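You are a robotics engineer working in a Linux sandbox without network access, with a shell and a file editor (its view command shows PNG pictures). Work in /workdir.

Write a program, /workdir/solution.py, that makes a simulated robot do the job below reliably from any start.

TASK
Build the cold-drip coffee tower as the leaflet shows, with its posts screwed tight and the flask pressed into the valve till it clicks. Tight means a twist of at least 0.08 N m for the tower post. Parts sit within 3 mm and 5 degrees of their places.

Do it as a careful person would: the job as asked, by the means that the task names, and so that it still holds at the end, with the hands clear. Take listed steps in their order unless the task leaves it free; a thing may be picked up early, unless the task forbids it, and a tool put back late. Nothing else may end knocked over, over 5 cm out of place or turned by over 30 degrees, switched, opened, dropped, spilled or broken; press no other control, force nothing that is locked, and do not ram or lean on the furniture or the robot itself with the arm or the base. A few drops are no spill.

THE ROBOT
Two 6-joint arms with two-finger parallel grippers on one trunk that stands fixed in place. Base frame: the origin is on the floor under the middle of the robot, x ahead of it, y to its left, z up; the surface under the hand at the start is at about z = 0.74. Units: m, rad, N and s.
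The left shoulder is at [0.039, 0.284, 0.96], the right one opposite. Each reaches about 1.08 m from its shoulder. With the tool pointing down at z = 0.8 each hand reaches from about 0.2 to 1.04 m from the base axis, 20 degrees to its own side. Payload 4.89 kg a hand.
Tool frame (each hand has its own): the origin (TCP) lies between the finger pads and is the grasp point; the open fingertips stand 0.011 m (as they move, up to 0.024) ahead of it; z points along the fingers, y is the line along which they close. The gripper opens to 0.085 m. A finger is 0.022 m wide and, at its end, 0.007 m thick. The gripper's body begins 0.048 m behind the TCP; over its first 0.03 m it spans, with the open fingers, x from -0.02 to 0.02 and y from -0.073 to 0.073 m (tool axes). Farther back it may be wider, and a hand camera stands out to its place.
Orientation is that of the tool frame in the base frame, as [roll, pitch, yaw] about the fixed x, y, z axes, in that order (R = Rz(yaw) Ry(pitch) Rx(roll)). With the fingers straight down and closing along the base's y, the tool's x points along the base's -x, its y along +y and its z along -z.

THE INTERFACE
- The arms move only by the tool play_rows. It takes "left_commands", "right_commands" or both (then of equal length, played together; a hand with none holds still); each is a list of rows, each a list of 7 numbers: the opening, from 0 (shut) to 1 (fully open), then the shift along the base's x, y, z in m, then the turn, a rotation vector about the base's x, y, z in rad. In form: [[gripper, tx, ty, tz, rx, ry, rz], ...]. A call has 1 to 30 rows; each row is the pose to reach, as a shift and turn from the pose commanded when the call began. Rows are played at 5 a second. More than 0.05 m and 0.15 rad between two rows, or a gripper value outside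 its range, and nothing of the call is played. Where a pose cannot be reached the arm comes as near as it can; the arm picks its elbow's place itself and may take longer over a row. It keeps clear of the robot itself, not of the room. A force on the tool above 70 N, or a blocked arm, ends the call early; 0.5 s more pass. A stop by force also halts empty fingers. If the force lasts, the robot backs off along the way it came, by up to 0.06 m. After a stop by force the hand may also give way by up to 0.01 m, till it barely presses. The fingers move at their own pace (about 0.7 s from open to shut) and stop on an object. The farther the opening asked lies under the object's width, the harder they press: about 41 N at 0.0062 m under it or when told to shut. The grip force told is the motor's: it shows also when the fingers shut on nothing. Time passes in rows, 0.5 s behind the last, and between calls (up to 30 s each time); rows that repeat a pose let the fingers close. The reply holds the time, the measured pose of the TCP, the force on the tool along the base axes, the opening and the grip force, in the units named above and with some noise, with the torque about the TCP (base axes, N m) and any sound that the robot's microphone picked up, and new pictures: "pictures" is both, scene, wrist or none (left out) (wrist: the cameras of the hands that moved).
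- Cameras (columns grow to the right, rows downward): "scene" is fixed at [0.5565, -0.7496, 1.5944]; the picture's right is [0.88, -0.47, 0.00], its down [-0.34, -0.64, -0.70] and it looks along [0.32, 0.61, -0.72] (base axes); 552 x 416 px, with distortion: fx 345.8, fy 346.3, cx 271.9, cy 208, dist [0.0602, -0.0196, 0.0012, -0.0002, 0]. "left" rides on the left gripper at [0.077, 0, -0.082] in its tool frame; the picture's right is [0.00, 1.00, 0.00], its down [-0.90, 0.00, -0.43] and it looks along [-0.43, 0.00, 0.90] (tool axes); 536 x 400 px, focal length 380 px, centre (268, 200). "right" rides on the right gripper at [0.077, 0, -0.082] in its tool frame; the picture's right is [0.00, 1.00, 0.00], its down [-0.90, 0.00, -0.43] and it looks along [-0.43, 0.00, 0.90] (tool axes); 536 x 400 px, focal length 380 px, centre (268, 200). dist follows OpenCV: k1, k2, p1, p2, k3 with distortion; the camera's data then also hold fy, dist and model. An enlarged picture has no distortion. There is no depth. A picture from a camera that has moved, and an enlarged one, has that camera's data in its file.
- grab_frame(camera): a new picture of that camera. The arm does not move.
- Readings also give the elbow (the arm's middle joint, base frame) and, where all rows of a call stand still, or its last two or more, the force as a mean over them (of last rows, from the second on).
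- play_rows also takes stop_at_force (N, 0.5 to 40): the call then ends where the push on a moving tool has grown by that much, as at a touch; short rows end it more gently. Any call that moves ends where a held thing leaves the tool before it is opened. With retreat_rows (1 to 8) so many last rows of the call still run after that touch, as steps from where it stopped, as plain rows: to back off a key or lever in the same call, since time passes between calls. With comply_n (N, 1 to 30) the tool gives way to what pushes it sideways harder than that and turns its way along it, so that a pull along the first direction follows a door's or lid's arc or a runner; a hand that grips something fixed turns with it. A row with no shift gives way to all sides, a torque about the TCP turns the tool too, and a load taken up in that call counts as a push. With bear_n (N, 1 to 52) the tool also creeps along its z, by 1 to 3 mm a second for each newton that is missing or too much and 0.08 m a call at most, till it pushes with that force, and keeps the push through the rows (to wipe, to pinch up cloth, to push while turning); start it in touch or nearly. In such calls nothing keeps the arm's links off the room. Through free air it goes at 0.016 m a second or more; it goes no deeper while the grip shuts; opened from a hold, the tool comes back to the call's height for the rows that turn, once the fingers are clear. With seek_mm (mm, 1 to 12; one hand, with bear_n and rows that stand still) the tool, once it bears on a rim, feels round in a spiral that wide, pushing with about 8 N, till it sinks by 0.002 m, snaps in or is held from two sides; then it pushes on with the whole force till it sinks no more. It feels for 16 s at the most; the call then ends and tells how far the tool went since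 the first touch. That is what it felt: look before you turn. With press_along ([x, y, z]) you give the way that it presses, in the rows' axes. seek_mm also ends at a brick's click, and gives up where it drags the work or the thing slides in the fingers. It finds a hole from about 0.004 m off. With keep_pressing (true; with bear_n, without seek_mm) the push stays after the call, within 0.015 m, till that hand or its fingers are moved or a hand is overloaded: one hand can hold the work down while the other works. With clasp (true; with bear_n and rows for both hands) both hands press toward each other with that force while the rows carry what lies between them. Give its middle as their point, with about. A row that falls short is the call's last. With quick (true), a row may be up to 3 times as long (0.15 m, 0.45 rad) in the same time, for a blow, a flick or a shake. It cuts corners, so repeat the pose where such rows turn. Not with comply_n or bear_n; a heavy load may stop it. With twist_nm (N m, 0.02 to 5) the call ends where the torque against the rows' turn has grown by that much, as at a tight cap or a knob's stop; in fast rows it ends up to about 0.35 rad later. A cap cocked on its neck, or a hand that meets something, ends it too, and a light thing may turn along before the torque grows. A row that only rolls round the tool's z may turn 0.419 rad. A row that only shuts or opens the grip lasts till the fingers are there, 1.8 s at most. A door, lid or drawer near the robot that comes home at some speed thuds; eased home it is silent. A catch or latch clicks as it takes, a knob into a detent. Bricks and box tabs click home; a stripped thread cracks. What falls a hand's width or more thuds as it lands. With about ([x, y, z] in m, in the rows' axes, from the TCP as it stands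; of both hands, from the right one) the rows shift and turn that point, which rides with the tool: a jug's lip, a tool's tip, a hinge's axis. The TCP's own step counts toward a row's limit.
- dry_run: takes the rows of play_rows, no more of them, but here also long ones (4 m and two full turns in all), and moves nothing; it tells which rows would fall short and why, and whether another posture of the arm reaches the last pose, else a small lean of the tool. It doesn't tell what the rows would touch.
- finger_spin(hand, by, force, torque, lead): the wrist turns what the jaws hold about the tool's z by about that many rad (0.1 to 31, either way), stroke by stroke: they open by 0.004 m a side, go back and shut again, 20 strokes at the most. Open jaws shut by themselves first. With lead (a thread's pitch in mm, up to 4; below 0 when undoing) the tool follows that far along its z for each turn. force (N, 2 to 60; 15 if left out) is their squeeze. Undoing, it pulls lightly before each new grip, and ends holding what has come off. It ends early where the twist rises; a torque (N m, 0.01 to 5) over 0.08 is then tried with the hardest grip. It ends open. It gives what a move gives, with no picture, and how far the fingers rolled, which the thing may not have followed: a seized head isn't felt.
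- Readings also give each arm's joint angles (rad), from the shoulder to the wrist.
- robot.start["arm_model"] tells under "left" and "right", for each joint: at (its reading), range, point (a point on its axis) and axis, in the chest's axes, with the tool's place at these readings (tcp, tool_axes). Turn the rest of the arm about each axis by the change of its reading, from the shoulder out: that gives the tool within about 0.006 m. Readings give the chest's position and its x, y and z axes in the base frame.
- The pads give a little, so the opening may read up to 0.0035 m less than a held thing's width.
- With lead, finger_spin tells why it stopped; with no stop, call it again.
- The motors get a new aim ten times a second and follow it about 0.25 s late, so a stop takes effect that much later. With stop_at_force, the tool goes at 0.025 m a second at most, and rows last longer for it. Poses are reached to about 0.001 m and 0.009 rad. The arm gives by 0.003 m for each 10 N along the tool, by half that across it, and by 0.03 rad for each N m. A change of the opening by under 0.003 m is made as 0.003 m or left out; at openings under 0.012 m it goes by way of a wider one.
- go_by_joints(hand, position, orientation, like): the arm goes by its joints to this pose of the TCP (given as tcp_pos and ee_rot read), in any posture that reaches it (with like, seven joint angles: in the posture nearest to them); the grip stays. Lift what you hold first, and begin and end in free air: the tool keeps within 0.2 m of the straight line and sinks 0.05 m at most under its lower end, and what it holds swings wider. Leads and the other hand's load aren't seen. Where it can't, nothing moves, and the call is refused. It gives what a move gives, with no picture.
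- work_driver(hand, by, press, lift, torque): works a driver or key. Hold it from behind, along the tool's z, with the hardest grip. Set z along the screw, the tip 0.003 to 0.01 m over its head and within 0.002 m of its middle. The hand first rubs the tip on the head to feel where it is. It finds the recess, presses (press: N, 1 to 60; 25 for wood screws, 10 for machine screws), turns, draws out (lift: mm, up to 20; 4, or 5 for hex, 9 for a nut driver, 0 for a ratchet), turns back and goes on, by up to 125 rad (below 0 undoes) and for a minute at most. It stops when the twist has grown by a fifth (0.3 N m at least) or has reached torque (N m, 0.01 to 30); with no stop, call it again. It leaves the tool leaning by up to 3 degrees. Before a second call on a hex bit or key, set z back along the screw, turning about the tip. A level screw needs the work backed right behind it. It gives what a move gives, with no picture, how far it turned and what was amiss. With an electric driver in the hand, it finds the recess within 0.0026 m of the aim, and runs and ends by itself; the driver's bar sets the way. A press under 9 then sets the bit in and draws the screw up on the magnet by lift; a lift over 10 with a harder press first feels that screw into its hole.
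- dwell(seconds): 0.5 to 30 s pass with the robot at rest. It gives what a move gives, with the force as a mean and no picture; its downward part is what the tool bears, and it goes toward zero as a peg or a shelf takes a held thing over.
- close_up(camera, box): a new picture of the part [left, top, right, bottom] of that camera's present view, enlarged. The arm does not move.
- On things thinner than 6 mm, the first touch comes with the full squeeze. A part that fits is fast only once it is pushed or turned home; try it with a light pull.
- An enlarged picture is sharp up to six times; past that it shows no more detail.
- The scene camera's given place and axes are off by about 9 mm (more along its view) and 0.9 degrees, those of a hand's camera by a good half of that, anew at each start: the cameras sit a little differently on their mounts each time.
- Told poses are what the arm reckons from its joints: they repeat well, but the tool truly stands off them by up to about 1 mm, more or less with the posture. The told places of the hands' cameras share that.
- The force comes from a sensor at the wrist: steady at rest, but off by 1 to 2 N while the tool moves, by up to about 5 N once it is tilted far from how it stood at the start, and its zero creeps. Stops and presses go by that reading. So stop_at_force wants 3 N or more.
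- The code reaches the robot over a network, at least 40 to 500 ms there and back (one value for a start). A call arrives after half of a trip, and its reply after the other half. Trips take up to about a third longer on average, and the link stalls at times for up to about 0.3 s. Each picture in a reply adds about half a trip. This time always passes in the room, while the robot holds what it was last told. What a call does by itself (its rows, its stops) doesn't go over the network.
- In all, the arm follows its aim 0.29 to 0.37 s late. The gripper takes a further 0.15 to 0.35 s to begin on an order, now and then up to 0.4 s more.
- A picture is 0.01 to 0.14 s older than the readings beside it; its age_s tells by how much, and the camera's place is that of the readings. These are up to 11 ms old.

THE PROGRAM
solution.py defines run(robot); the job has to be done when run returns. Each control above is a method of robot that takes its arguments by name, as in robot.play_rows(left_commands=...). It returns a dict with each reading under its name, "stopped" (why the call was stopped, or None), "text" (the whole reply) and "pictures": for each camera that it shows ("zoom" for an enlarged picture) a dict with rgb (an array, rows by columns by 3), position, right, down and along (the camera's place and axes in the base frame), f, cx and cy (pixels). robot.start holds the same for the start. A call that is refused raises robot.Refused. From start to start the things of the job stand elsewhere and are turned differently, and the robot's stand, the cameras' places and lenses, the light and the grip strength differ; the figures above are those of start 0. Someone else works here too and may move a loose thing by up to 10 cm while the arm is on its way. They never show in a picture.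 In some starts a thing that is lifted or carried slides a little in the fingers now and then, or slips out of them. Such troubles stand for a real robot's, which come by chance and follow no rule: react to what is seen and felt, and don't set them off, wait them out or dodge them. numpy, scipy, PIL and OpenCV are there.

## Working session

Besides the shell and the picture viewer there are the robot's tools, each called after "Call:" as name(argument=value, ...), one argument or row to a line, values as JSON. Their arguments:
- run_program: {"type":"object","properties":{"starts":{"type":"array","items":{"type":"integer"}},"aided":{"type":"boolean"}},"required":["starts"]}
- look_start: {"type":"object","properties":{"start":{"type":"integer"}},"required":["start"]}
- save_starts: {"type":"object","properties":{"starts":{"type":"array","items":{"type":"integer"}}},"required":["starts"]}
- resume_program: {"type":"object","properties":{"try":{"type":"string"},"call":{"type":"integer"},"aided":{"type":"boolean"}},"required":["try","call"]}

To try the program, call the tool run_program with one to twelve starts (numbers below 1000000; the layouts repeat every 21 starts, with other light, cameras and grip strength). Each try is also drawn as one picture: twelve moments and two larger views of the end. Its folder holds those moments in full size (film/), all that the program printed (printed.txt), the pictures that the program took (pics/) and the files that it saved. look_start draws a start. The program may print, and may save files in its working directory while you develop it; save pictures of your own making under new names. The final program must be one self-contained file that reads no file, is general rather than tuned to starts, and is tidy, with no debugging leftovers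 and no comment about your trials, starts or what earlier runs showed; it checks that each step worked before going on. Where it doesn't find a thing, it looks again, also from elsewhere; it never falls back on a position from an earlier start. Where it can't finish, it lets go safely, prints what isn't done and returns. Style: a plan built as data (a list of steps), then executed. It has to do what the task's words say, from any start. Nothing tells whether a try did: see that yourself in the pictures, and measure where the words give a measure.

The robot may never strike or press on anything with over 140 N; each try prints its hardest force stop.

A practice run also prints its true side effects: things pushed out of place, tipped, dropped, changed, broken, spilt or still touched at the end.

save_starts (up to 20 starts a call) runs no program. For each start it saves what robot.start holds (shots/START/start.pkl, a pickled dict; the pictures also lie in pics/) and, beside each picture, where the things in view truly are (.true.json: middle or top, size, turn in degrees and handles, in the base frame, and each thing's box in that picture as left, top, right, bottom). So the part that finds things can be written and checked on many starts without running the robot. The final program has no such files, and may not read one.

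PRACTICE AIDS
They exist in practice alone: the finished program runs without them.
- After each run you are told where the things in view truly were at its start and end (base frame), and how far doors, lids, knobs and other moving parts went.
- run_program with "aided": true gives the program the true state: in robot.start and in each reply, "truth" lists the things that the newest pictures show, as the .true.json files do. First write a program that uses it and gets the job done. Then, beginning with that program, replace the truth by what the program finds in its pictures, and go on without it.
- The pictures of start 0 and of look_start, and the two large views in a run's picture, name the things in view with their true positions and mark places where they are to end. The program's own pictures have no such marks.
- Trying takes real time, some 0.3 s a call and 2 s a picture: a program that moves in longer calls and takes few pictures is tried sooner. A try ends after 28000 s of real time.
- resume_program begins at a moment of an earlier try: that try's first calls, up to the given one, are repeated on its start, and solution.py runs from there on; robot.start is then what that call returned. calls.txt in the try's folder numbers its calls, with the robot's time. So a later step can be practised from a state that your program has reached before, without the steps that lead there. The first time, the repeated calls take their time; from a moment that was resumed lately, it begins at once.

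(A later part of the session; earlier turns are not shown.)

```bash
cd /workdir; rm -f tweak.py; cat src/a_geometry.py src/b_robot_shape.py
```

```text
"""Builds the cold-drip coffee tower of the leaflet with two arms and their hand cameras."""
import heapq
from collections import Counter
from contextlib import suppress
from dataclasses import dataclass, field, replace
from functools import cache, cached_property
from itertools import chain, islice, product

import cv2
import numpy as np
from scipy.ndimage import gaussian_filter1d, map_coordinates
from scipy.optimize import least_squares
from scipy.spatial.transform import Rotation, Slerp

# ---------------------------------------------------------------- frames

MM = 0.001
TABLE = 0.74
UP = np.array([0.0, 0.0, 1.0])
FINGERS_DOWN = np.diag([-1.0, 1.0, -1.0])
norm = np.linalg.norm


class Trouble(Exception):
    """A step did not go as planned."""


def turn(vector):
    return Rotation.from_rotvec(vector).as_matrix()


def turn_of(matrix):
    return Rotation.from_matrix(matrix).as_rotvec()


def yawed(angle):
    return turn(np.multiply.outer(angle, UP))


def pitched(angle):
    return turn(np.multiply.outer(angle, [0.0, -1.0, 0.0]))


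def level(angle):
    return np.array([np.cos(angle), np.sin(angle), 0.0])


def bearing(vector):
    return np.arctan2(vector[1], vector[0])


def wrapped(angle, period=2 * np.pi):
    return (angle + period / 2) % period - period / 2


def combinations(*ranges):
    return [grid.ravel() for grid in np.meshgrid(*ranges)]


def swing(start, end):
    """The smallest rotation that takes one unit vector to another."""
    axis = np.cross(start, end)
    if norm(axis) < 1e-9:
        return np.eye(3) if start @ end > 0 else turn([np.pi, 0, 0])
    return turn(axis / norm(axis) * np.arctan2(norm(axis), start @ end))


@dataclass
class Pose:
    """A place and an orientation, or a stack of them."""
    p: np.ndarray
    R: np.ndarray = field(default_factory=lambda: np.eye(3))

    def __matmul__(self, other):
        return Pose(self.p + np.einsum('...ij,...j->...i', self.R, other.p), self.R @ other.R)

    def __getitem__(self, index):
        return Pose(self.p[index], self.R[index])

    def inverse(self):
        back = np.swapaxes(self.R, -1, -2)
        return Pose(-np.einsum('...ij,...j->...i', back, self.p), back)

    def shifted(self, by):
        return Pose(self.p + by, self.R)

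    def spun(self, angles):
        """Turned about its own z."""
        return self @ Pose(np.zeros(np.shape(angles) + (3,)), yawed(angles))

    def place(self, points):
        return np.asarray(points) @ np.swapaxes(self.R, -1, -2) + (self.p if self.p.ndim == 1 else self.p[:, None])

    @property
    def axis(self):
        return self.R[..., 2]

    @property
    def yaw(self):
        return bearing(self.R[:, 0])

    @property
    def tilt(self):
        return np.arccos(np.clip(self.R[2, 2], -1, 1))


def stacked(poses):
    return Pose(np.array([pose.p for pose in poses]), np.array([pose.R for pose in poses]))


# ---------------------------------------------------------------- the robot's shape and reach

SIDES = {'left': 1.0, 'right': -1.0}
SHOULDER = np.array([0.06, -0.42, 0.96])
UPPER_ARM, FOREARM, WRIST_ASIDE, WRIST_LINK, TOOL_LENGTH = 0.425, 0.392, 0.134, 0.100, 0.242
JOINT_LOW = np.array([-2.5, -1.2, 0.30, -0.9, 0.50, -2.88])
JOINT_HIGH = np.array([2.5, 1.8, 2.62, 4.6, 2.64, 2.88])
FULL_OPENING = 0.085
CAMERA = Pose(np.array([0.077, 0.0, -0.082]), pitched(np.arcsin(0.43)) @ yawed(np.pi / 2))
LINK_RADII = np.array([0.045] * 4 + [0.041] * 8)


def shoulder(side):
    return SHOULDER * [1, -SIDES[side], 1]


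def posture(side, tools):
    """Joint angles (nan where out of reach) and the middles of the spheres that make up the links."""
    mirror = np.array([1.0, -SIDES[side], 1.0])
    R = tools.R * np.outer(mirror, mirror)
    z = R[:, :, 2]
    wrist = tools.p * mirror - TOOL_LENGTH * z - SHOULDER
    with np.errstate(invalid='ignore'):
        pan = np.arctan2(wrist[:, 1], wrist[:, 0]) - np.arcsin(WRIST_ASIDE / np.hypot(wrist[:, 0], wrist[:, 1]))
        ahead = np.stack([np.cos(pan), np.sin(pan), 0 * pan], 1)
        aside = np.cross(UP, ahead)
        pitch = np.arctan2((z * ahead).sum(1), -z[:, 2])
        link = np.cos(pitch)[:, None] * ahead + np.sin(pitch)[:, None] * UP
        knuckle = wrist - WRIST_LINK * link
        out, high = (knuckle * ahead).sum(1), knuckle[:, 2]
        bend = np.arccos((out ** 2 + high ** 2 - UPPER_ARM ** 2 - FOREARM ** 2) / (2 * UPPER_ARM * FOREARM))
        lean = np.arctan2(out, high) - np.arctan2(FOREARM * np.sin(bend), UPPER_ARM + FOREARM * np.cos(bend))
        joints = np.stack([pan, lean, bend, lean + bend + pitch, np.arccos(np.clip((z * aside).sum(1), -1, 1)),
                           np.arctan2((link * R[:, :, 1]).sum(1), -(link * R[:, :, 0]).sum(1))], 1)
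    elbow = UPPER_ARM * (np.sin(lean)[:, None] * ahead + np.cos(lean)[:, None] * UP) + 0.007 * aside
    end = knuckle - 0.127 * aside
    middles = [end + share * (elbow - end) for share in (0.12, 0.26, 0.42, 0.6)]
    middles += [end + offset * aside for offset in (-0.025, 0.02, 0.07)]
    middles += [knuckle + offset * link for offset in (-0.025, 0.015, 0.055)] + [wrist, wrist - 0.025 * z]
    return joints, (np.stack(middles, 1) + SHOULDER) * mirror


def joint_slack(joints):
    return np.nan_to_num(np.minimum(joints - JOINT_LOW, JOINT_HIGH - joints).min(1), nan=-1.0)


def fingertip(opening):
    """How far the fingertips stand ahead of the tool's origin."""
    return np.sqrt(0.05715 ** 2 - (opening / 2 - 0.0057) ** 2) - 0.0327


def hand_spheres(opening, closing=0.0):
    """Rows of x, y, z and radius in the tool's frame, with the fingers as long as they get in closing by so much."""
    half, tip = opening / 2 / MM, fingertip(opening - closing) / MM
    spheres = [(0, 0, z, 39) for z in (-135, -160, -190, -215)]
    spheres += [(0, y, z, 18) for y, z in ((0, -66), (-24, -88), (24, -88))]
    spheres += [(28 * np.cos(a), 28 * np.sin(a), -114, 10) for a in np.arange(0.4, 6.3, 0.785)]
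    spheres += [(-46, y, z, 10) for y in (-10, 10) for z in (-92, -115)]
    spheres += [(80, 0, -103, 20), (55, 0, -116, 8)]
    for sign in (-1, 1):
        spheres += [(x, sign * (half + 3.5), tip - 3.5, 3.8) for x in (-7.5, 7.5)]
        spheres += [(x, sign * (half + 7), tip - back, 7) for x in (-4, 4) for back in (14, 30)]
        spheres += [(x, sign * (half + 10), tip - 46, 9) for x in (-8, 8)]
        low, high = np.array([half + 28, tip - 52]), np.array([58 + half / 7, -68 - half / 2.2])
        for y, z in (low, (low + high) / 2, high):
            spheres += [(x, sign * y, z, 8) for x in (-7, 7)]
    return np.array(spheres, float) * MM


def depth_outside(points, drums, far=0.1):
    """Distance of points from the nearest of some cylinders (rows of middle, axis, radius and half length), up to far."""
    flat = np.ascontiguousarray(points.reshape(-1, 3).T, np.float32)
    aside = drums[:, :3] - drums[:, :3].clip(flat.min(1, initial=9), flat.max(1, initial=-9))
    near = drums[norm(aside, axis=1) < far + norm(drums[:, 6:], axis=1)]
    middles, axes, radii, half_lengths = np.split(np.float32(near), [3, 6, 7], 1)
    along = axes @ flat - (middles * axes).sum(1, keepdims=True)
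    squared = -2 * middles @ flat + (flat ** 2).sum(0) + (middles ** 2).sum(1, keepdims=True)
    out, over = np.sqrt(np.abs(squared - along ** 2)) - radii, np.abs(along) - half_lengths
    depth = np.sqrt(np.maximum(out, 0) ** 2 + np.maximum(over, 0) ** 2) + np.minimum(np.maximum(out, over), 0)
    return depth.min(0, initial=far).reshape(points.shape[:-1])


@dataclass
class Space:
    """What an arm has to keep clear of, and the spheres that ride with its tool."""
    side: str
    drums: np.ndarray
    spheres: np.ndarray

    def clearance(self, tools):
        """The smallest gap at each of the poses; -1 where the arm can't take the pose."""
        joints, links = posture(self.side, tools)
        gaps = np.full(len(joints), -1.0)
        radii = np.r_[self.spheres[:, 3], LINK_RADII]
        usable = np.flatnonzero(joint_slack(joints) > 0)
        for part in np.array_split(usable, len(usable) // 40 + 1):
            hand = tools[part].place(self.spheres[:, :3])
            depth = np.hstack([np.minimum(depth_outside(points, self.drums), points[..., 2] - TABLE)
                               for points in (hand, links[part])])
            own = norm(hand[:, :, None] - links[part, None, :5], axis=-1) - self.spheres[:, 3:] - LINK_RADII[:5]
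            gaps[part] = np.minimum((depth - radii).min(1), own.min((1, 2)))
        return gaps


# ---------------------------------------------------------------- routes

ROOMY = 0.025


def straight(start, end, step=0.01):
    count = int(max(norm(end.p - start.p) / step, norm(turn_of(end.R @ start.R.T)) / 0.1)) + 2
    share = np.linspace(0, 1, count)[:, None]
    return Pose(start.p + share * (end.p - start.p), turn(share * turn_of(end.R @ start.R.T)) @ start.R)


def find_route(space, start, goal, risk=None):
    """A clear chain of tool poses. It turns about the vertical as far as it can, so that a load stays upright.

    The risk, if given, tells how much each place counts for a metre of the way.
    """
    change = goal.R @ start.R.T
    lean = turn_of(swing(change.T @ UP, UP))
    twist = turn_of(change @ turn(lean).T)[2]
    ends = stacked([start, goal])
    joints = posture(space.side, ends)[0]
    wanted = SIDES[space.side] * np.nan_to_num(np.diff(joints[:, 5] - joints[:, 0])[0])
    twists = sorted(twist + 2 * np.pi * np.arange(-1, 2), key=lambda angle: abs(angle - wanted))
    for twist in twists[:1 + (norm(lean) > 1)]:
        route = Roadmap(space, ends, twist, lean).route(risk)
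        if route:
            return route
    raise Trouble('no clear way for the %s arm' % space.side)


class Roadmap:
    """Ways between two tool poses. A state is the tool's place and the share of the turn that is done."""

    def __init__(self, space, ends, twist, lean):
        self.space, self.ends, self.twist, self.lean = space, ends, twist, lean
        self.scale = np.array([1, 1, 1, 0.08 * (abs(twist) + norm(lean))])
        self.end_gaps, self.room = space.clearance(ends), ROOMY

    def poses(self, states):
        return Pose(states[:, :3], yawed(states[:, 3] * self.twist) @ turn(states[:, 3:] * self.lean) @ self.ends.R[0])

    def is_clear(self, states):
        need = np.full(len(states), self.room)
        for end, gap in zip(self.ends.p, self.end_gaps):
            need = np.minimum(need, max(gap - 0.002, -0.004) + 0.2 * norm(states[:, :3] - end, axis=1))
        return self.space.clearance(self.poses(states)) >= need

    def between(self, a, b):
        count = int(max(norm(b[:3] - a[:3]) / 0.012, abs(b[3] - a[3]) * self.scale[3] / 0.008)) + 1
        return np.linspace(a, b, count + 1)[1:]

    def is_open(self, a, b):
        return self.is_clear(self.between(a, b)).all()

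    def waypoints(self, spread, random):
        """States above the two ends and the line between them, and all around."""
        low, high = self.ends.p.min(0), self.ends.p.max(0)
        line = [[*place[:2], low[2] + rise, share] for place in np.linspace(*self.ends.p, 6) for share in (0, 0.5, 1)
                for rise in (0, 0.04, 0.1, 0.2, high[2] - low[2] + 0.03, high[2] - low[2] + 0.15)]
        cloud = random.uniform([*(low - spread), -0.2], [*(high + spread), 1.2], (250, 4))
        cloud[:, 2:] = cloud[:, 2:].clip([low[2], 0], [np.inf, 1])
        states = np.vstack([line, cloud[(cloud[:, 0] > 0.42) & (cloud[:, 0] < max(0.95, high[0]))]])
        return states[self.is_clear(states)][:200]

    def way_through(self, states, risk, longest):
        """The states along the cheapest way from the first to the second by links up to that long, if there is one."""
        weights = risk(states[:, :3]) if risk else np.ones(len(states))
        lengths = norm((states[:, None] - states) * self.scale, axis=-1)
        costs = np.where(lengths < longest, lengths * (weights[:, None] + weights) / 2 + 0.02, np.inf)
        way = cheapest_chain(costs, lambda i, j: self.is_open(states[i], states[j]))
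        return [states[0], *chain(*(self.between(states[i], states[j]) for i, j in zip(way, way[1:])))] if way else []

    def route(self, risk):
        """Finds a way by short links, and then cuts its corners."""
        ends, random = np.c_[self.ends.p, [0, 1]], np.random.default_rng(0)
        if not risk and self.is_open(*ends):
            return self.poses(np.vstack([ends[0], self.between(*ends)]))
        for spread, self.room in ((0.08, ROOMY), (0.2, ROOMY), (0.1, 0.012), (0.3, 0.007)):
            way = self.way_through(np.vstack([ends, self.waypoints(spread, random)]), risk, 0.25)
            if way:
                return self.poses(np.array(self.way_through(np.vstack([ends, *way[3:-3:3]]), risk, np.inf) or way))
        return None


def cheapest_chain(costs, is_open, budget=1200):
    """A* from node 0 to node 1 over all links, which are only checked when they are needed."""
    to_go = costs[:, 1] * (np.arange(len(costs)) != 1)
    for _ in range(8):
        to_go = (costs + to_go).min(1).clip(None, to_go)
    queue, came_from = [(0.0, 0.0, 0, None)], {}
    while queue and budget:
        _, so_far, node, before = heapq.heappop(queue)
        if node in came_from:
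            continue
        if before is not None:
            budget -= 1
            if not is_open(before, node):
                continue
        came_from[node] = before
        if node == 1:
            way = [1]
            while way[0]:
                way.insert(0, came_from[way[0]])
            return way
        for other in set(np.flatnonzero(costs[node] + to_go < np.inf)) - set(came_from):
            total = so_far + costs[node, other]
            heapq.heappush(queue, (total + 1.2 * to_go[other], total, other, node))
    return None
```

```bash
cd /workdir; cat src/c_parts.py src/e_arm.py
```

```text
# ---------------------------------------------------------------- the parts (measures in mm, z up from the lowest point)

HOLE_CIRCLE = 74
THIRDS = np.arange(3) * 2 * np.pi / 3


@dataclass
class Solid:
    """A convex piece of a part. The drums are the cylinders that stand for it as an obstacle."""
    colour: str
    points: np.ndarray
    drums: list


def ring(radius, z, at=(0, 0), count=48):
    angles = np.arange(count) * 2 * np.pi / count
    radius *= 1 + np.pi ** 2 / 3 / count ** 2
    return np.c_[at[0] + radius * np.cos(angles), at[1] + radius * np.sin(angles), np.full(count, z)] * MM


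def turned(colour, *profile):
    """A solid of revolution from pairs of radius and height."""
    radii, heights = np.array(profile, float).T * MM
    levels = np.linspace(heights[0], heights[-1], 2 + int(np.ptp(radii) / 0.006))
    drums = [[0, 0, (low + high) / 2, *UP, np.interp(np.linspace(low, high), heights, radii).max(), (high - low) / 2]
             for low, high in zip(levels, levels[1:])]
    return Solid(colour, np.vstack([ring(*pair) for pair in profile]), drums)


def rod(radius, low, high):
    return [(radius, z) for z in np.linspace(low, high, 8)]


def bulb(radius):
    return [(radius * np.sin(angle), 64.3 - radius * np.cos(angle)) for angle in np.linspace(0.28, 2.2, 12)]


def vessel(outer, inner, top):
    """Glass, which shows its colour only within its inner wall, and a neck in a sleeve."""
    return [turned(None, *outer), replace(turned('glass', *inner), drums=[]),
            turned('tan', (24.5, top - 18.8), (24.5, top - 4)), turned(None, (24, top - 4), (24, top))]


def hole(radius, z, at=(0, 0)):
    return Solid('hole', ring(radius, z, at, 24), [])


def box(length, width, height):
    corners = [(x, y, z) for x in (-length / 2, length / 2) for y in (-width / 2, width / 2) for z in (0, height)]
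    drums = [[x * MM, y * MM, height / 2 * MM, *UP, 0.023, height / 2 * MM]
             for x in np.linspace(18 - length / 2, length / 2 - 18, round(length / 35)) for y in (-17, 17)]
    return Solid('pine', np.array(corners) * MM, drums)


def easel(half_length=215, height=300, lean=0.45):
    """A sheet that leans back along x from its lower edge."""
    face = [(lean * z - 4, y, z) for y in np.linspace(-half_length, half_length, 12) for z in np.linspace(0, height, 8)]
    drums = [[(50 + lean * z) * MM, 0, z * MM, 0, 1, 0, 0.045, (half_length + 10) * MM] for z in range(10, height, 45)]
    return Solid('white', np.array(face + [(170, y, 0) for y in (-half_length, half_length)]) * MM, drums)


def holder(hub_radius, half_width=13.8, height=15):
    points = np.vstack([ring(half_width, z, (x, 0), 32) for x in (20, 47, HOLE_CIRCLE) for z in (0, height)])
    return [turned('wood', (hub_radius, 0), (hub_radius, height))] + [
        Solid('wood', points @ yawed(angle).T,
              [[*(level(angle) * out + UP * height / 2) * MM, *UP, 0.0145, height / 2 * MM] for out in (40, 57, 74)])
        for angle in THIRDS]


def spread_out(points, spacing):
    """As few of the points as leave no gap wider than the spacing."""
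    chosen, gaps = [], np.ones(len(points))
    while gaps.max() > spacing:
        chosen.append(points[gaps.argmax()])
        gaps = np.minimum(gaps, norm(points - chosen[-1], axis=1))
    return np.array(chosen)


@dataclass
class Zone:
    """Where the jaws can take a part: its width there, the fingertips' lowest height and the way out from its axis."""
    width: float
    floor: float
    out: float = 0


class Kind:
    """A kind of part. It is round, or looks the same from a number of sides."""

    def __init__(self, name, solids, *zones, sides=0, leans=()):
        self.name, self.solids, self.zones, self.sides, self.leans = name, solids, zones, sides, leans
        self.points = np.vstack([solid.points for solid in solids])
        self.drums = np.array([drum for solid in solids for drum in solid.drums])
        self.height, self.radius = self.points[:, 2].max(), norm(self.points[:, :2], axis=1).max()
        self.skin = spread_out(self.points, min(0.02, self.height / 2 + self.radius / 8))
        self.middle = np.array([0, 0, self.height / 2])
        self.probes = {solid.colour: self.inner_points(solid.colour) for solid in solids if solid.colour not in (None, 'step')}

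    def inner_points(self, colour):
        inner = []
        for points in [solid.points for solid in self.solids if solid.colour == colour]:
            shrunk = (points - points.mean(0)) * np.clip(1 - 0.01 / (np.ptp(points, axis=0) + 1e-6), 0.2, 1)
            inner += [points.mean(0) + shrunk, points.mean(0) + shrunk / 2]
        extent = np.sort(np.ptp(np.vstack(inner), axis=0))
        return spread_out(np.vstack(inner), min(extent[2] / 6, extent[1] + 0.001))

    def resting(self, tilt):
        """Its pose on the table, leaning by that much."""
        return Pose((TABLE - (self.points @ pitched(tilt)[2]).min()) * UP, pitched(tilt))

    @cached_property
    def stances(self):
        """The poses in which it may come to rest."""
        if self.sides or self.leans:
            return [self.resting(tilt) for tilt in self.leans or [0]]
        profile = np.c_[norm(self.points[:, :2], axis=1), self.points[:, 2]]
        hull = cv2.convexHull(np.vstack([profile, profile * [-1, 1]]).round(4).astype(np.float32))[:, 0]
        sides = np.roll(hull, -1, 0) - hull
        return [self.resting(np.arctan2(abs(up), out)) for out, up in sides if up >= 0 and np.hypot(out, up) > 0.014]


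BASE = Kind('base', [turned('wood', (96, 0), (96, 22.5), (95.5, 23.5), (94.5, 24))]
            + [hole(4.5, 24, HOLE_CIRCLE * level(angle)) for angle in THIRDS], sides=3)
POST = Kind('post', [turned(None, (4, 0), (4, 7.5)), turned('black', *rod(9, 7.5, 134.5)),
                     turned('black', *rod(6.5, 134.5, 269), (5.5, 270)), turned('black', (4, 270), (4, 295.5), (2.7, 297)),
                     Solid('step', ring(9, 134.5), []), Solid('step', ring(6.5, 269), [])],
            Zone(13, 240), Zone(18, 105), Zone(18, 70), Zone(13, 150), leans=[np.pi / 2])
CARAFE = Kind('carafe', vessel([(37, 0), (37, 38), (24, 80.5)], [(34, 4), (34, 38), (21, 80.5)], 100), Zone(49, 82))
FUNNEL = Kind('funnel', [turned('white', (20.3, 0), (20.3, 7)), turned('white', (27, 7), (27, 21), (26, 22))], Zone(54, 4))
LARGE_HOLDER = Kind('large holder', holder(36.7), Zone(27.6, 2, 48), sides=3)
SMALL_HOLDER = Kind('small holder', holder(28.6), Zone(27.6, 2, 42), sides=3)
CUP = Kind('cup', [turned(None, (20, 0), (20, 18)), turned('grounds', (24.8, 21), (24.8, 74)),
                   turned('glass', (28, 18), (28, 98))], Zone(56, 74))
SPREADER = Kind('spreader', [turned('steel', (24, 0), (24, 3)), turned('steel', (6, 3), (6, 43), (5, 44))], Zone(12, 26))
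FINIAL = Kind('finial', [turned('brass', (9, 0), (9, 18.5), (8.5, 20.7), (7.2, 22.3), (4.5, 23.2))], Zone(18, 4))
VALVE = Kind('valve', [turned('brass', (11.5, 0), (11.5, 24)), turned('brass', (19, 24), (19, 51.2), (18.2, 52))],
             Zone(38, 28))
FLASK = Kind('flask', [turned('red', (10.7, 0), (11.8, 1.5), (11.8, 21)),
                       *vessel(bulb(42.5) + [(24, 104.5)], bulb(39.1) + [(21, 104)], 125)],
             Zone(49, 105), leans=np.radians([65, 83, 101]).tolist())
LID = Kind('lid', [turned('wood', (20.3, 0), (20.3, 8)), turned('wood', (26, 8), (26, 17.3), (25.1, 19.2), (23, 20))],
           Zone(52, 3))
RACK = Kind('rack', [box(170, 70, 40)], sides=2)
RACK_PLACES = np.array([(x, 0, 6) for x in (-55, 0, 55)]) * MM
FULL_RACK = Kind('rack of posts', RACK.solids + [Solid(solid.colour, solid.points + place, [])
                                                 for place in RACK_PLACES for solid in POST.solids], sides=2)
BLOCK = Kind('block', [box(70, 70, 24), hole(12.5, 24)], sides=4)
LEAFLET = Kind('leaflet', [easel()])


@dataclass(eq=False)
class Thing:
    """Its state is one of loose, held, lost, built and fixed."""
    kind: Kind
    pose: Pose
    state: str = 'loose'

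    @property
    def middle(self):
        return self.pose.place(self.kind.middle)

    def drums(self):
        drums = self.kind.drums
        return np.c_[self.pose.place(drums[:, :3]), drums[:, 3:6] @ self.pose.R.T, drums[:, 6:]]

    def settled(self, stances):
        """Its pose in the stance that it is nearest to, and how far its skin would move to get there."""
        options, skin = [], self.kind.skin
        for stance in stances:
            R = swing(self.pose.axis, yawed(bearing(-self.pose.axis)) @ stance.axis) @ self.pose.R
            pose = Pose(np.r_[self.middle[:2], stance.place(self.kind.middle)[2]] - R @ self.kind.middle, R)
            options.append((pose, norm(pose.place(skin) - self.pose.place(skin), axis=1).max()))
        return min(options, key=lambda option: option[1])
# ---------------------------------------------------------------- one arm

GIVE = 0.0003


class Slipped(Trouble):
    """The held part has left the fingers."""


class Arm:
    def __init__(self, robot, side):
        self.robot, self.side = robot, side
        self.mount, self.table_tint, self.sounds = CAMERA, None, ''
        self.load = self.grip = self.hold = self.imprint = self.origin = self.way_out = None
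        self.read(robot.start)
        self.opening = min(self.width, FULL_OPENING)

    def read(self, reply):
        def reading(name):
            return np.array(reply['%s_%s' % (self.side, name)], float)
        self.reply, self.sounds = reply, self.sounds + (reply.get('heard') or '')
        self.pose = Pose(reading('tcp_pos'), Rotation.from_euler('xyz', reading('ee_rot')).as_matrix())
        self.aim, self.width = self.pose, float(reading('gripper_width'))
        self.force, self.torque = reading('ft_force'), reading('ft_torque')
        if self.load:
            self.load.pose = self.pose @ self.hold

    def call(self, control, **arguments):
        try:
            self.read(getattr(self.robot, control)(**arguments))
        except self.robot.Refused as refusal:
            raise Trouble('%s was refused: %s' % (control, refusal))
        trace(self, control, arguments)  # DEV
        stop = self.reply['stopped']
        if self.load and ('left the tool' in (stop or '') or self.width < self.opening + 0.002):
            raise Slipped('the %s slipped out of the fingers' % self.load.kind.name)
        return stop

    def rows(self, steps, **options):
        """Plays rows of shift and turn from the pose last aimed at, and tells why they were stopped, if they were."""
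        rows, aim = np.c_[np.full(len(steps), self.opening / FULL_OPENING), steps], self.aim
        stop = self.call('play_rows', **{self.side + '_commands': rows.tolist()}, **options)
        if any('out of reach' in key for key in self.reply):
            raise Trouble('the %s arm fell short' % self.side)
        if not stop and 'bear_n' not in options:
            aim = Pose(aim.p + rows[-1, 1:4], turn(rows[-1, 4:]) @ aim.R)
            self.aim = aim if norm(aim.p - self.pose.p) < 0.002 + GIVE * norm(self.force) else self.pose
            note('off', (self.pose.p - aim.p) / MM, turn_of(self.pose.R @ aim.R.T) / MM)  # DEV
        return stop

    def play(self, poses, **options):
        """Takes the tool through the poses, one a row."""
        while len(poses.p):
            steps = np.c_[poses.p - self.aim.p, turn_of(poses.R @ self.aim.R.T)][:30]
            count = np.r_[norm(steps[:, 3:], axis=1) < 2.3, False].argmin()
            stop = self.rows(steps[:count], **options)
            if stop:
                return stop
            poses = poses[count:]
        return None

    def follow(self, path, strides):
        """Runs along a dense path by at most the given stride a row, easing in and out."""
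        turns = norm(turn_of(path.R[1:] @ np.swapaxes(path.R[:-1], 1, 2)), axis=1)
        due = np.r_[0, np.cumsum(np.maximum(norm(np.diff(path.p, axis=0), axis=1) / strides, turns / 0.115) + 1e-6)]
        times = np.r_[0, np.linspace(0, due[-1], int(due[-1]) + 2), due[-1]]
        times = np.minimum((times[1:-1] + times[2:]) / 2, due[-1])
        places = np.stack([np.interp(times, due, along) for along in path.p.T], 1)
        stop = self.play(Pose(places, Slerp(due, Rotation.from_matrix(path.R))(times).as_matrix()))
        if stop:
            raise Trouble('the %s arm was stopped: %s' % (self.side, stop))

    def shift(self, goal, stride=0.015):
        self.follow(straight(self.aim, goal), stride)

    def holding_at(self, pose):
        """The tool's pose that puts the load in this pose, or in one that is only turned about the load's axis."""
        return alike(self.load, pose) @ self.hold.inverse()

    def nudge(self, by):
        """A small shift, after which the force is read at rest."""
        self.rows([[*by, 0, 0, 0]] * 3)
        self.force = np.array(self.reply.get(self.side + '_mean force', self.force))

    def wiggle(self, size, rise):
        """Shifts the load to and fro and turns it about its axis, less and less, so that what holds it lines up."""
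        phases = np.arange(1, 25) * np.pi / 4
        sizes, axis = size * np.minimum(1, np.linspace(2, 0, 24)), self.load.pose.p
        shifts = sizes[:, None] * np.c_[np.sin(phases), np.sin(phases * 2 / 3), 0 * phases] + rise * UP
        self.play(Pose(axis + shifts, yawed(sizes / (HOLE_CIRCLE * MM) * np.sin(phases * 4 / 3))) @ self.aim.shifted(-axis))

    def feel(self, goal, force=5.0, stride=0.005):
        """Goes straight towards the goal till the tool meets that force, and tells whether it did."""
        return bool(self.play(straight(self.aim, goal, stride)[1:], stop_at_force=force))

    def set_opening(self, opening):
        self.opening = float(np.clip(opening, 0, FULL_OPENING))
        self.rows(np.zeros((2, 6)))

    def look(self):
        self.rows(np.zeros((1, 6)), pictures='wrist')
        remember(self)  # DEV
        return View(self, self.reply['pictures'][self.side])


def alike(thing, pose):
    """The pose, turned about its axis as near to the thing's own as the part's shape allows."""
    spin = Pose(pose.p, pose.R.T @ swing(thing.pose.axis, pose.axis) @ thing.pose.R).yaw
    return pose.spun(spin - wrapped(spin, 2 * np.pi / thing.kind.sides) if thing.kind.sides else spin)
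```

```bash
cd /workdir; cat src/d_vision.py
```

```text
# ---------------------------------------------------------------- pictures

# Lowest and highest log brightness, red less green and blue less green, each beside the table's own.
COLOURS = {
    'table': [(-0.55, 0.3), (-0.022, 0.022), (-0.045, 0.045)],
    'pine': [(-0.8, -0.12), (0.035, 0.1), (-0.12, 0.01)],
    'wood': [(-1.45, -0.45), (0.1, 0.3), (-0.12, 0.14)],
    'hole': [(-3.0, -0.95), (0.0, 0.45), (-0.2, 0.2)],
    'black': [(-3.0, -0.65), (-0.12, 0.06), (-0.05, 0.3)],
    'step': [(-3.0, -0.9), (-0.08, 0.08), (-0.05, 0.25)],
    'grounds': [(-1.4, -0.65), (-0.02, 0.16), (-0.03, 0.12)],
    'glass': [(-0.65, -0.06), (-0.14, -0.04), (-0.08, 0.05)],
    'tan': [(-1.0, -0.15), (0.1, 0.33), (-0.35, -0.06)],
    'red': [(-1.1, -0.2), (0.36, 1.0), (-0.2, 0.1)],
    'brass': [(-1.6, 0.2), (0.05, 0.45), (-1.6, -0.35)],
    'white': [(-0.4, 0.7), (-0.09, -0.02), (0.08, 0.18)],
    'steel': [(-0.6, 0.7), (-0.1, -0.01), (0.08, 0.24)],
}
COLOUR_BLUR = np.float32([0.15, 0.02, 0.03])
CONTRAST = np.array([[1 / 3, 1 / 3, 1 / 3], [2, -2, 0], [0, -1.5, 1.5]]).T


def likeness(tones, colour):
    low, high = np.float32(COLOURS[colour]).T
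    return np.exp(-((np.maximum(0, np.maximum(low - tones, tones - high)) / COLOUR_BLUR) ** 2).sum(-1))


def tones_of(rgb):
    red, green, blue = np.moveaxis(np.log(rgb + 8), -1, 0)
    return np.stack([(red + green + blue) / 3, red - green, blue - green], -1)


def sampled(image, pixels):
    return cv2.remap(image, np.float32(pixels), None, cv2.INTER_LINEAR, borderMode=cv2.BORDER_REPLICATE)


class View:
    """A picture of a hand camera, with its colours told beside the table's."""

    def __init__(self, arm, picture):
        self.arm, self.tool, self.width = arm, arm.pose, arm.width
        self.focal, self.centre = picture['f'], np.array([picture['cx'], picture['cy']]) - 0.5
        self.size = np.array(picture['rgb'].shape[1::-1])
        self.rgb = cv2.GaussianBlur(picture['rgb'].astype(np.float32), (0, 0), 0.7)
        tones, self.shades = tones_of(self.rgb), {}
        if arm.table_tint is None:
            arm.table_tint = np.median(tones[90:280, 130:-130, 1:], axis=(0, 1))
        bare = (np.abs(tones[..., 1:] - arm.table_tint) < [0.035, 0.06]).all(-1) & (tones[..., 0] > 4.2)
        self.table = np.median(tones[bare][::7], 0) if bare.sum() > 15000 else np.float32([4.9, *arm.table_tint])

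    @property
    def camera(self):
        return self.tool @ self.arm.mount

    @cached_property
    def unblocked(self):
        pixels = np.indices(self.size // 4).T.reshape(-1, 2) * 4 + 1.5
        free = self.shows(self.camera.p + self.rays(pixels)).reshape(self.size[::-1] // 4)
        return cv2.resize(free.astype(np.float32), tuple(self.size)) > 0.9

    def shade(self, colour):
        """How much each pixel is like the colour."""
        if colour not in self.shades:
            match = likeness(tones_of(self.rgb) - self.table, colour) * self.unblocked
            self.shades[colour] = cv2.convertScaleAbs(match, alpha=255)
        return self.shades[colour] / np.float32(255)

    def project(self, points):
        local = self.camera.inverse().place(points)
        return self.focal * local[:, :2] / np.maximum(local[:, 2:], 1e-3) + self.centre

    def sample(self, image, points):
        columns, rows = self.project(points.reshape(-1, 3)).round().clip(0, self.size - 1).astype(int).T
        return image[rows, columns].reshape(points.shape[:-1] + image.shape[2:]).astype(np.float32)

    def rays(self, pixels):
        return np.c_[(pixels - self.centre) / self.focal, np.ones(len(pixels))] @ self.camera.R.T

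    def at_height(self, pixels, z):
        rays, eye = self.rays(pixels), self.camera.p
        return eye + rays * (z - eye[2]) / np.minimum(rays[:, 2:], -1e-3)

    def shows(self, points):
        """Which points lie inside the picture and not behind the fingers."""
        pixels = self.project(points)
        inside = (pixels > 4).all(1) & (pixels < self.size - 5).all(1)
        eye = self.arm.mount.p
        rays = self.tool.inverse().place(points) - eye
        across = np.abs(rays[:, 0]).clip(1e-6)
        leave = np.minimum((fingertip(self.width) + 0.003 - eye[2]) / rays[:, 2].clip(1e-6), (eye[0] + 0.013) / across)
        first, last = eye + rays * ((eye[0] - 0.013) / across)[:, None], eye + rays * np.minimum(leave, 1)[:, None]
        blocked = (last[:, 0] < 0.013) & (np.abs(last[:, 1]) > self.width / 2 - 0.0015)
        return inside & ~(blocked & (np.abs(first[:, 1]) < self.width / 2 + 0.014 + 0.7 * np.abs(first[:, 2] - 0.02)))

    def lacks(self, thing):
        """Whether the table shows bare where the thing should be."""
        bare = [self.sample(self.shade('table'), points) * (1 - self.sample(self.shade(colour), points))
                for colour, probes in thing.kind.probes.items() for points in [thing.pose.place(probes)]]
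        return np.concatenate(bare).mean() > 0.65

    def hulls(self, things):
        """The outline of each solid in view, by its corners as points of the part and as pixels."""
        found, eye = [], self.camera.inverse()
        for thing in things:
            for solid in thing.kind.solids:
                local = (eye @ thing.pose).place(solid.points)
                ahead = local[:, 2] > 0.025
                pixels = self.focal * local[ahead, :2] / local[ahead, 2:] + self.centre
                if len(pixels) > 2 and (pixels.max(0) > 0).all() and (pixels.min(0) < self.size).all():
                    corners = cv2.convexHull(pixels.astype(np.float32), returnPoints=False)[:, 0]
                    found.append((thing, solid, solid.points[ahead][corners], pixels[corners]))
        return found

    def cover(self, hulls, grow):
        mask = np.zeros(self.size[::-1], np.uint8)
        for *_, pixels in hulls:
            cv2.fillConvexPoly(mask, (pixels * 8).round().astype(np.int32), 1, shift=3)
        return cv2.dilate(mask, np.ones((2 * grow + 1,) * 2)) > 0

    def outline(self, thing, hulls):
        """Points of the part on its visible outline, with their normals and colours."""
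        hulls = [hull for hull in hulls if hull[1].colour]
        for _, solid, corners, pixels in [hull for hull in hulls if hull[0] is thing]:
            sides = np.roll(pixels, -1, 0) - pixels
            ends = np.r_[0, np.cumsum(norm(sides, axis=1))]
            along = np.linspace(1e-6, ends[-1], int(np.clip(ends[-1] / 4, 20, 200)), endpoint=False)
            side = np.searchsorted(ends, along) - 1
            share = ((along - ends[side]) / (ends[side + 1] - ends[side]))[:, None]
            points = corners[side] * (1 - share) + np.roll(corners, -1, 0)[side] * share
            placed = thing.pose.place(points)
            spots, clear = self.project(placed), self.shows(placed)
            for other, piece, _, border in hulls:
                if piece.colour in ('hole', 'step', 'glass') or other is thing and (piece is solid or piece.colour == 'tan'):
                    continue
                over = overlapped(spots, border)
                if piece.colour != solid.colour and over.any():
                    over &= placed[:, 2] < other.pose.place(piece.points)[:, 2].max() - 0.001
                clear &= ~over
            if clear.any():
                normals = sides[side, ::-1] * [1, -1] / norm(sides[side], axis=1)[:, None]
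                yield points[clear], normals[clear], solid.colour

    def edges(self, spots, normals, colour, reach):
        """Where the colour ends along each normal, how clear that edge is, and how well its colour fits."""
        offsets = np.arange(-reach - 3, reach + 3.1, 0.5)
        across = np.array([-1, 0, 1])[:, None, None, None] * (normals[:, None, ::-1] * [1, -1])
        grid = spots[:, None] + offsets[:, None] * normals[:, None] + across
        rgb = np.mean([sampled(self.rgb, lines) for lines in grid], 0)
        change = gaussian_filter1d(rgb, 1.0, axis=1, order=1) / (rgb.mean((1, 2), keepdims=True) + 8)
        slope = norm(change @ CONTRAST, axis=2)
        match = likeness(tones_of(rgb) - self.table, colour)
        ending = np.maximum(match[:, 1:-11], match[:, 3:-9]) * (1 - 0.6 * match[:, 10:-2])
        peak = (slope[:, 6:-6] >= slope[:, 5:-7]) & (slope[:, 6:-6] >= slope[:, 7:-5])
        merit = peak * np.sqrt(slope[:, 6:-6]) * (0.15 + ending) / (1 + 0.5 * (offsets[6:-6] / reach) ** 2)
        best, rows = merit.argmax(1), np.arange(len(spots))
        before, here, after = (slope[rows, best + k] for k in (5, 6, 7))
        found = offsets[best + 6] + 0.25 * np.clip((before - after) / (before + after - 2 * here - 1e-9), -2, 2)
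        return spots + found[:, None] * normals, peak[rows, best] * np.minimum(here / 0.02, 1), 0.15 + 0.85 * ending[rows, best]


def overlapped(spots, border, margin=2.0):
    """Which pixels lie in or close to a convex polygon."""
    if (spots.min(0) > border.max(0) + margin).any() or (spots.max(0) < border.min(0) - margin).any():
        return np.zeros(len(spots), bool)
    normals = (np.roll(border, -1, 0) - border)[:, ::-1] * [1, -1]
    normals /= norm(normals, axis=1)[:, None] + 1e-9
    return (spots @ normals.T - (border * normals).sum(1)).max(1) < margin


# ---------------------------------------------------------------- fitting parts to their outlines

FIRM = 1e-6
ANY_WAY = [0.02, 0.02, 0.005, 0.15, 0.15, 0.15]
MOUNT_SPREAD = [0.004] * 3 + [0.007] * 3


@dataclass
class Body:
    """Things that move as one, by about the spread: a shift and a turn in the frame `about`."""
    things: list
    spread: list
    about: Pose
    marks: int = 0
    support: float = 0
    snugness: float = 0

    @property
    def found(self):
        """Enough of its outline was in view, and lay on edges of the right colour."""
        return self.marks >= 12 and self.support > 0.3

    @property
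    def merit(self):
        """How well the outline fits, also where glass or a mirroring side has taken on another colour."""
        return (self.support + self.snugness) / 2 * (self.marks >= 12)


def loose_body(thing):
    """A part that can slide and turn on the table."""
    round_and_upright = not thing.kind.sides and abs(thing.pose.axis[2]) > 0.9999
    return Body([thing], [0.02, 0.02, FIRM, FIRM, FIRM, FIRM if round_and_upright else 0.25], Pose(thing.middle))


def fit(bodies, views, others=(), reaches=(8, 4, 2), arms=()):
    """Moves the bodies, and the cameras of these arms on their mounts, till outlines and edges agree."""
    everything = {*others, *(thing for body in bodies for thing in body.things)}
    prior = np.ravel([body.spread for body in bodies] + [MOUNT_SPREAD] * len(arms)) ** -2.0
    moved = np.zeros(len(prior))
    for reach in reaches:
        marks = []
        for view in views:
            hulls = view.hulls(everything)
            marks += [(index, view, thing, points, normals,
                       *view.edges(view.project(thing.pose.place(points)), normals, colour, reach))
                      for index, body in enumerate(bodies) for thing in body.things
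                      for points, normals, colour in view.outline(thing, hulls)]
        for scale in (reach, reach / 2, reach / 3, reach / 4):
            curve, pull, hits = np.diag(prior), prior * moved, [[] for _ in bodies]
            for index, view, thing, points, normals, edges, clarity, hue in marks:
                misses, slopes = misfit(view, thing.pose.place(points), normals, edges, bodies[index].about)
                blocks = [index] + [len(bodies) + k for k, arm in enumerate(arms) if arm is view.arm]
                unknowns = (6 * np.array(blocks)[:, None] + np.arange(6)).ravel()
                slopes, weights = slopes[:, :len(unknowns)], clarity * hue / (1 + (misses / scale) ** 2)
                curve[np.ix_(unknowns, unknowns)] += slopes.T @ (slopes * weights[:, None])
                pull[unknowns] += slopes.T @ (weights * misses)
                hits[index].extend(np.c_[(np.abs(misses) < 1.5) & (clarity * hue > 0.35), (np.abs(misses) < 1) * clarity])
            step = -np.linalg.solve(curve, pull)
            moved += step
            changes = [Pose(change[:3], turn(change[3:])) for change in step.reshape(-1, 6)]
            for body, change, hit in zip(bodies, changes, hits):
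                body.marks, (body.support, body.snugness) = len(hit), np.mean(hit or [(0, 0)], 0)
                for thing in body.things:
                    thing.pose = body.about @ change @ body.about.inverse() @ thing.pose
            for arm, change in zip(arms, changes[len(bodies):]):
                arm.mount = arm.mount @ change
    return bodies[0]


def misfit(view, placed, normals, edges, about):
    """The pixels by which the points miss their edges, and how that changes as they or the camera move."""
    camera = view.camera
    local = camera.inverse().place(placed)
    flat = local[:, :2] / local[:, 2:]
    slope = np.c_[normals, -(normals * flat).sum(1)] * view.focal / local[:, 2:]
    pull = slope @ camera.R.T @ about.R
    misses = ((view.focal * flat + view.centre - edges) * normals).sum(1)
    return misses, np.c_[pull, np.cross(about.inverse().place(placed), pull), -slope, -np.cross(local, slope)]


# ---------------------------------------------------------------- watching a part in the fingers

class Imprint:
    """The contrast across the outline of a part just taken. It stays the same as long as the part stays put."""

    def __init__(self, view, hold, kind):
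        thing = Thing(kind, view.tool @ hold)
        marks = list(view.outline(thing, view.hulls([thing])))
        points, normals = (np.vstack([mark[k] for mark in marks]) for k in (0, 1))
        self.points, self.normals = (values[::len(values) // 120 + 1] for values in (points, normals))
        self.hold, self.first, self.likeness = hold, next(self.profiles(view, stacked([hold]))), 1

    def profiles(self, view, holds):
        spots = view.project((view.tool @ holds).place(self.points).reshape(-1, 3)).reshape(len(holds.p), -1, 1, 2)
        tones, across = np.log(view.rgb + 20) @ np.float32(CONTRAST), np.arange(-7, 8)[:, None] * self.normals[:, None]
        for places in spots:
            strips = sampled(tones, places + across)
            steps = np.sqrt(norm(strips[:, 2:] - strips[:, :-2], axis=-1))
            steps -= steps.mean(1, keepdims=True)
            steps /= norm(steps, axis=1, keepdims=True) + 0.2
            yield steps.ravel() / (norm(steps) + 1e-9)

    def match(self, view, holds):
        """How alike the picture is for each hold, made a little less by its distance from the last one."""
        some = self.points[::10]
        distances = norm(holds.place(some) - self.hold.place(some), axis=-1).mean(1)
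        return np.array([profile @ self.first for profile in self.profiles(view, holds)]) - 8 * distances

    def follow(self, view):
        """The part's move in the tool's frame since the last picture: a slide down and a swing about the pads."""
        before, self.likeness = self.hold, self.match(view, stacked([self.hold]))[0]
        if self.likeness < 0.7:
            pads, random = (fingertip(view.width) - 0.008) * UP, np.random.default_rng(0)
            slides, angles = combinations(np.arange(0, 0.024, 0.0008), np.arange(-60, 61) * 0.005)
            holds = Pose(pads - slides[:, None] * view.tool.R[2] * [1, 0, 1], pitched(angles)) @ before.shifted(-pads)
            for scale in (0.0008, 0.0005, 0.0003, 0.0002):
                best = holds[np.argsort(-self.match(view, holds))[:6].repeat(50)]
                moves = random.normal(0, scale, (300, 3)) * (np.arange(300) % 50 > 0)[:, None]
                holds = Pose(pads + moves * [1, 0, 1], pitched(10 * moves[:, 1])) @ best.shifted(-pads)
            scores = self.match(view, holds)
            if scores.max() > max(self.likeness + 0.07, 0.25):
                self.hold, self.likeness = holds[scores.argmax()], scores.max()
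        return self.hold @ before.inverse()


# ---------------------------------------------------------------- searching for parts

WAYS = np.array([level(angle) for angle in np.arange(12) * np.pi / 6])


class Search:
    """Weighs where the colours that the known things leave unexplained speak for a kind of part."""

    def __init__(self, kind, views, known, fallen=False):
        self.kind, self.views, self.known, self.fallen = kind, views, known, fallen
        self.colours, self.probes = list(kind.probes), list(kind.probes.values())
        self.maps = [self.weigh_pixels(view) for view in views]
        self.random = np.random.default_rng(len(known) + len(views))

    def weigh_pixels(self, view):
        """Layers: the evidence for each colour, whether it counts, whether it's free, whether it's in view."""
        hulls = view.hulls(self.known)
        covered, explained = view.cover(hulls, 3), np.zeros(view.size[::-1], bool)
        for colour in {solid.colour for _, solid, *_ in hulls} - {None, 'step'}:
            explained |= view.cover([hull for hull in hulls if hull[1].colour == colour], 3) & (view.shade(colour) > 0.1)
        any_own = np.max([view.shade(colour) for colour in self.colours], 0)
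        counts = view.unblocked & (~covered | ~explained & (any_own > 0.5))
        evidence = [counts * (np.maximum(view.shade(colour), 0.6 * any_own) - view.shade('table') * (1 - any_own))
                    for colour in self.colours]
        free = np.maximum(np.maximum(view.shade('table'), view.shade('pine')), covered & view.unblocked)
        return np.dstack(evidence + [counts, free, view.unblocked]).astype(np.float16)

    def summed(self, points):
        return sum(view.sample(layers, points) for view, layers in zip(self.views, self.maps)).mean(1)

    def evidence(self, poses):
        """From -1 for bare table to 1 for the part's own colours, and how many views' worth speak of it."""
        sums = [self.summed(poses.place(probes))[:, [layer, -3]] for layer, probes in enumerate(self.probes)]
        total, count = np.average(sums, 0, [len(probes) for probes in self.probes]).T
        return total / (count + 1e-6), count

    def score(self, poses):
        """The evidence, made less by few views and by a place that isn't surrounded by the table."""
        skin = poses.place(self.kind.skin)
        middle = skin.mean(1, keepdims=True)
        around = middle + WAYS * (((skin - middle) @ WAYS.T).max(1)[..., None] + 0.02)
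        free, whole = self.summed(around * [1, 1, 0] + TABLE * UP)[:, -2:].T
        value, count = self.evidence(poses)
        return value * count / (count + 0.5) * np.minimum(1, 0.1 + 1.5 * free / (whole + 0.1))

    def guesses(self, stances):
        """Poses that put some point of the part on some pixel of its colour, small patches included."""
        count, random = max(500, 6000 * self.fallen // len(self.views) // len(self.probes)), self.random
        for view, layers in zip(self.views, self.maps):
            for layer, probes in enumerate(self.probes):
                likely = cv2.erode((layers[..., layer] > 0.7).astype(np.uint8), np.ones((2, 2)))
                _, labels, stats, _ = cv2.connectedComponentsWithStats(likely)
                rows, columns = np.nonzero(likely & (stats[labels, 4] > 12))
                if len(rows):
                    chances = stats[labels[rows, columns], 4] ** -0.7
                    pixels = random.choice(np.c_[columns, rows], count, p=chances / chances.sum())
                    spins = Pose(np.zeros(3)).spun(random.uniform(0, 2 * np.pi, count))
                    poses = spins @ stacked(stances)[random.integers(len(stances), size=count)]
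                    points = (poses @ Pose(random.choice(probes, count))).p
                    yield poses.shifted(view.at_height(pixels, points[:, 2:]) - points)

    def polish(self, thing):
        """Tries ever smaller moves on the table, or in all ways for a fallen part, and keeps the best."""
        size = max(self.kind.radius, self.kind.height / 2)
        for scale in (0.012, 0.008, 0.006, 0.004, 0.003, 0.002):
            shifts, turns, slides = self.random.normal(0, scale, (3, 150, 3)) * (np.arange(150) > 0)[:, None]
            shifts = shifts * [1, 1, self.fallen / 2] + slides[:, :1] * thing.pose.axis * [1, 1, 0] * size / 0.04
            turns = turns * [self.fallen / 2, self.fallen / 2, 1.5] / size
            poses = Pose(thing.middle + shifts, turn(turns)) @ thing.pose.shifted(-thing.middle)
            thing.pose = poses[self.score(poses).argmax()]

    def refit(self, thing, stances):
        """Fits the outline, in one of the stances if that does about as well as a free pose."""
        if self.kind.sides:
            fit([loose_body(thing)], self.views, self.known, (12, 6))
            poses = thing.pose.spun(np.linspace(-np.pi, np.pi, 120) / self.kind.sides)
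            thing.pose = poses[gaussian_filter1d(self.evidence(poses)[0], 2, mode='wrap').argmax()]
        if not self.fallen and thing.pose.tilt < 0.01:
            return fit([loose_body(thing)], self.views, self.known)
        free = fit([Body([thing], ANY_WAY, Pose(thing.middle))], self.views, self.known, (12, 8, 4, 2))
        pose, gap = thing.settled(stances)
        rest = Thing(self.kind, pose)
        body = fit([loose_body(rest)], self.views, self.known, (6, 4, 2))
        if body.support < free.support * (0.75 if gap < 0.006 else 1):
            return replace(free, support=0.85 * free.support)
        thing.pose = rest.pose
        return body

    def candidates(self, stances, is_possible):
        """Rough poses, the likeliest first. A fallen part is also tried end for end."""
        batches = list(self.guesses(stances)) or [stacked(stances)]
        scores = np.concatenate([self.score(batch) for batch in batches])
        poses = Pose(np.vstack([batch.p for batch in batches]), np.vstack([batch.R for batch in batches]))
        poses = poses[np.argsort(-scores)[:600]]
        middles, scores = (poses @ Pose(self.kind.middle)).p, self.score(poses) * is_possible(self.kind, poses)
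        while scores.max() > 0.1:
            first = scores.argmax()
            thing = Thing(self.kind, poses[first])
            self.polish(thing)
            yield scores[first], thing.pose
            if self.fallen and not self.kind.sides:
                yield scores[first], thing.pose @ Pose(self.kind.height * UP, FINGERS_DOWN)
            scores[(norm(middles - middles[first], axis=1) < 0.02) & (poses.axis @ poses.axis[first] > 0.9)] = 0

    def best(self, stances, is_possible, others=(), least=0.3):
        """The part that fits best, in one of the stances or else near one of the other poses. None if none fits."""
        best, merit = None, 0
        for rough, pose in islice(self.candidates(stances * 3 + list(others), is_possible), 12 if self.fallen else 5):
            if rough < 0.8 * merit:
                break
            thing = Thing(self.kind, pose)
            body = self.refit(thing, stances)
            score = self.score(stacked([thing.pose]))[0] * is_possible(self.kind, stacked([thing.pose]))[0]
            STATE.get('tell') and print('   cand', round(rough, 2), thing.middle, np.degrees(thing.pose.tilt).round(), 'score %.2f support %.2f' % (score, body.support), body.marks)  # DEV
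            if body.marks >= 12 and body.support > least and score > 0.25 and score * body.support > merit:
                best, merit = thing, score * body.support
        return best
```

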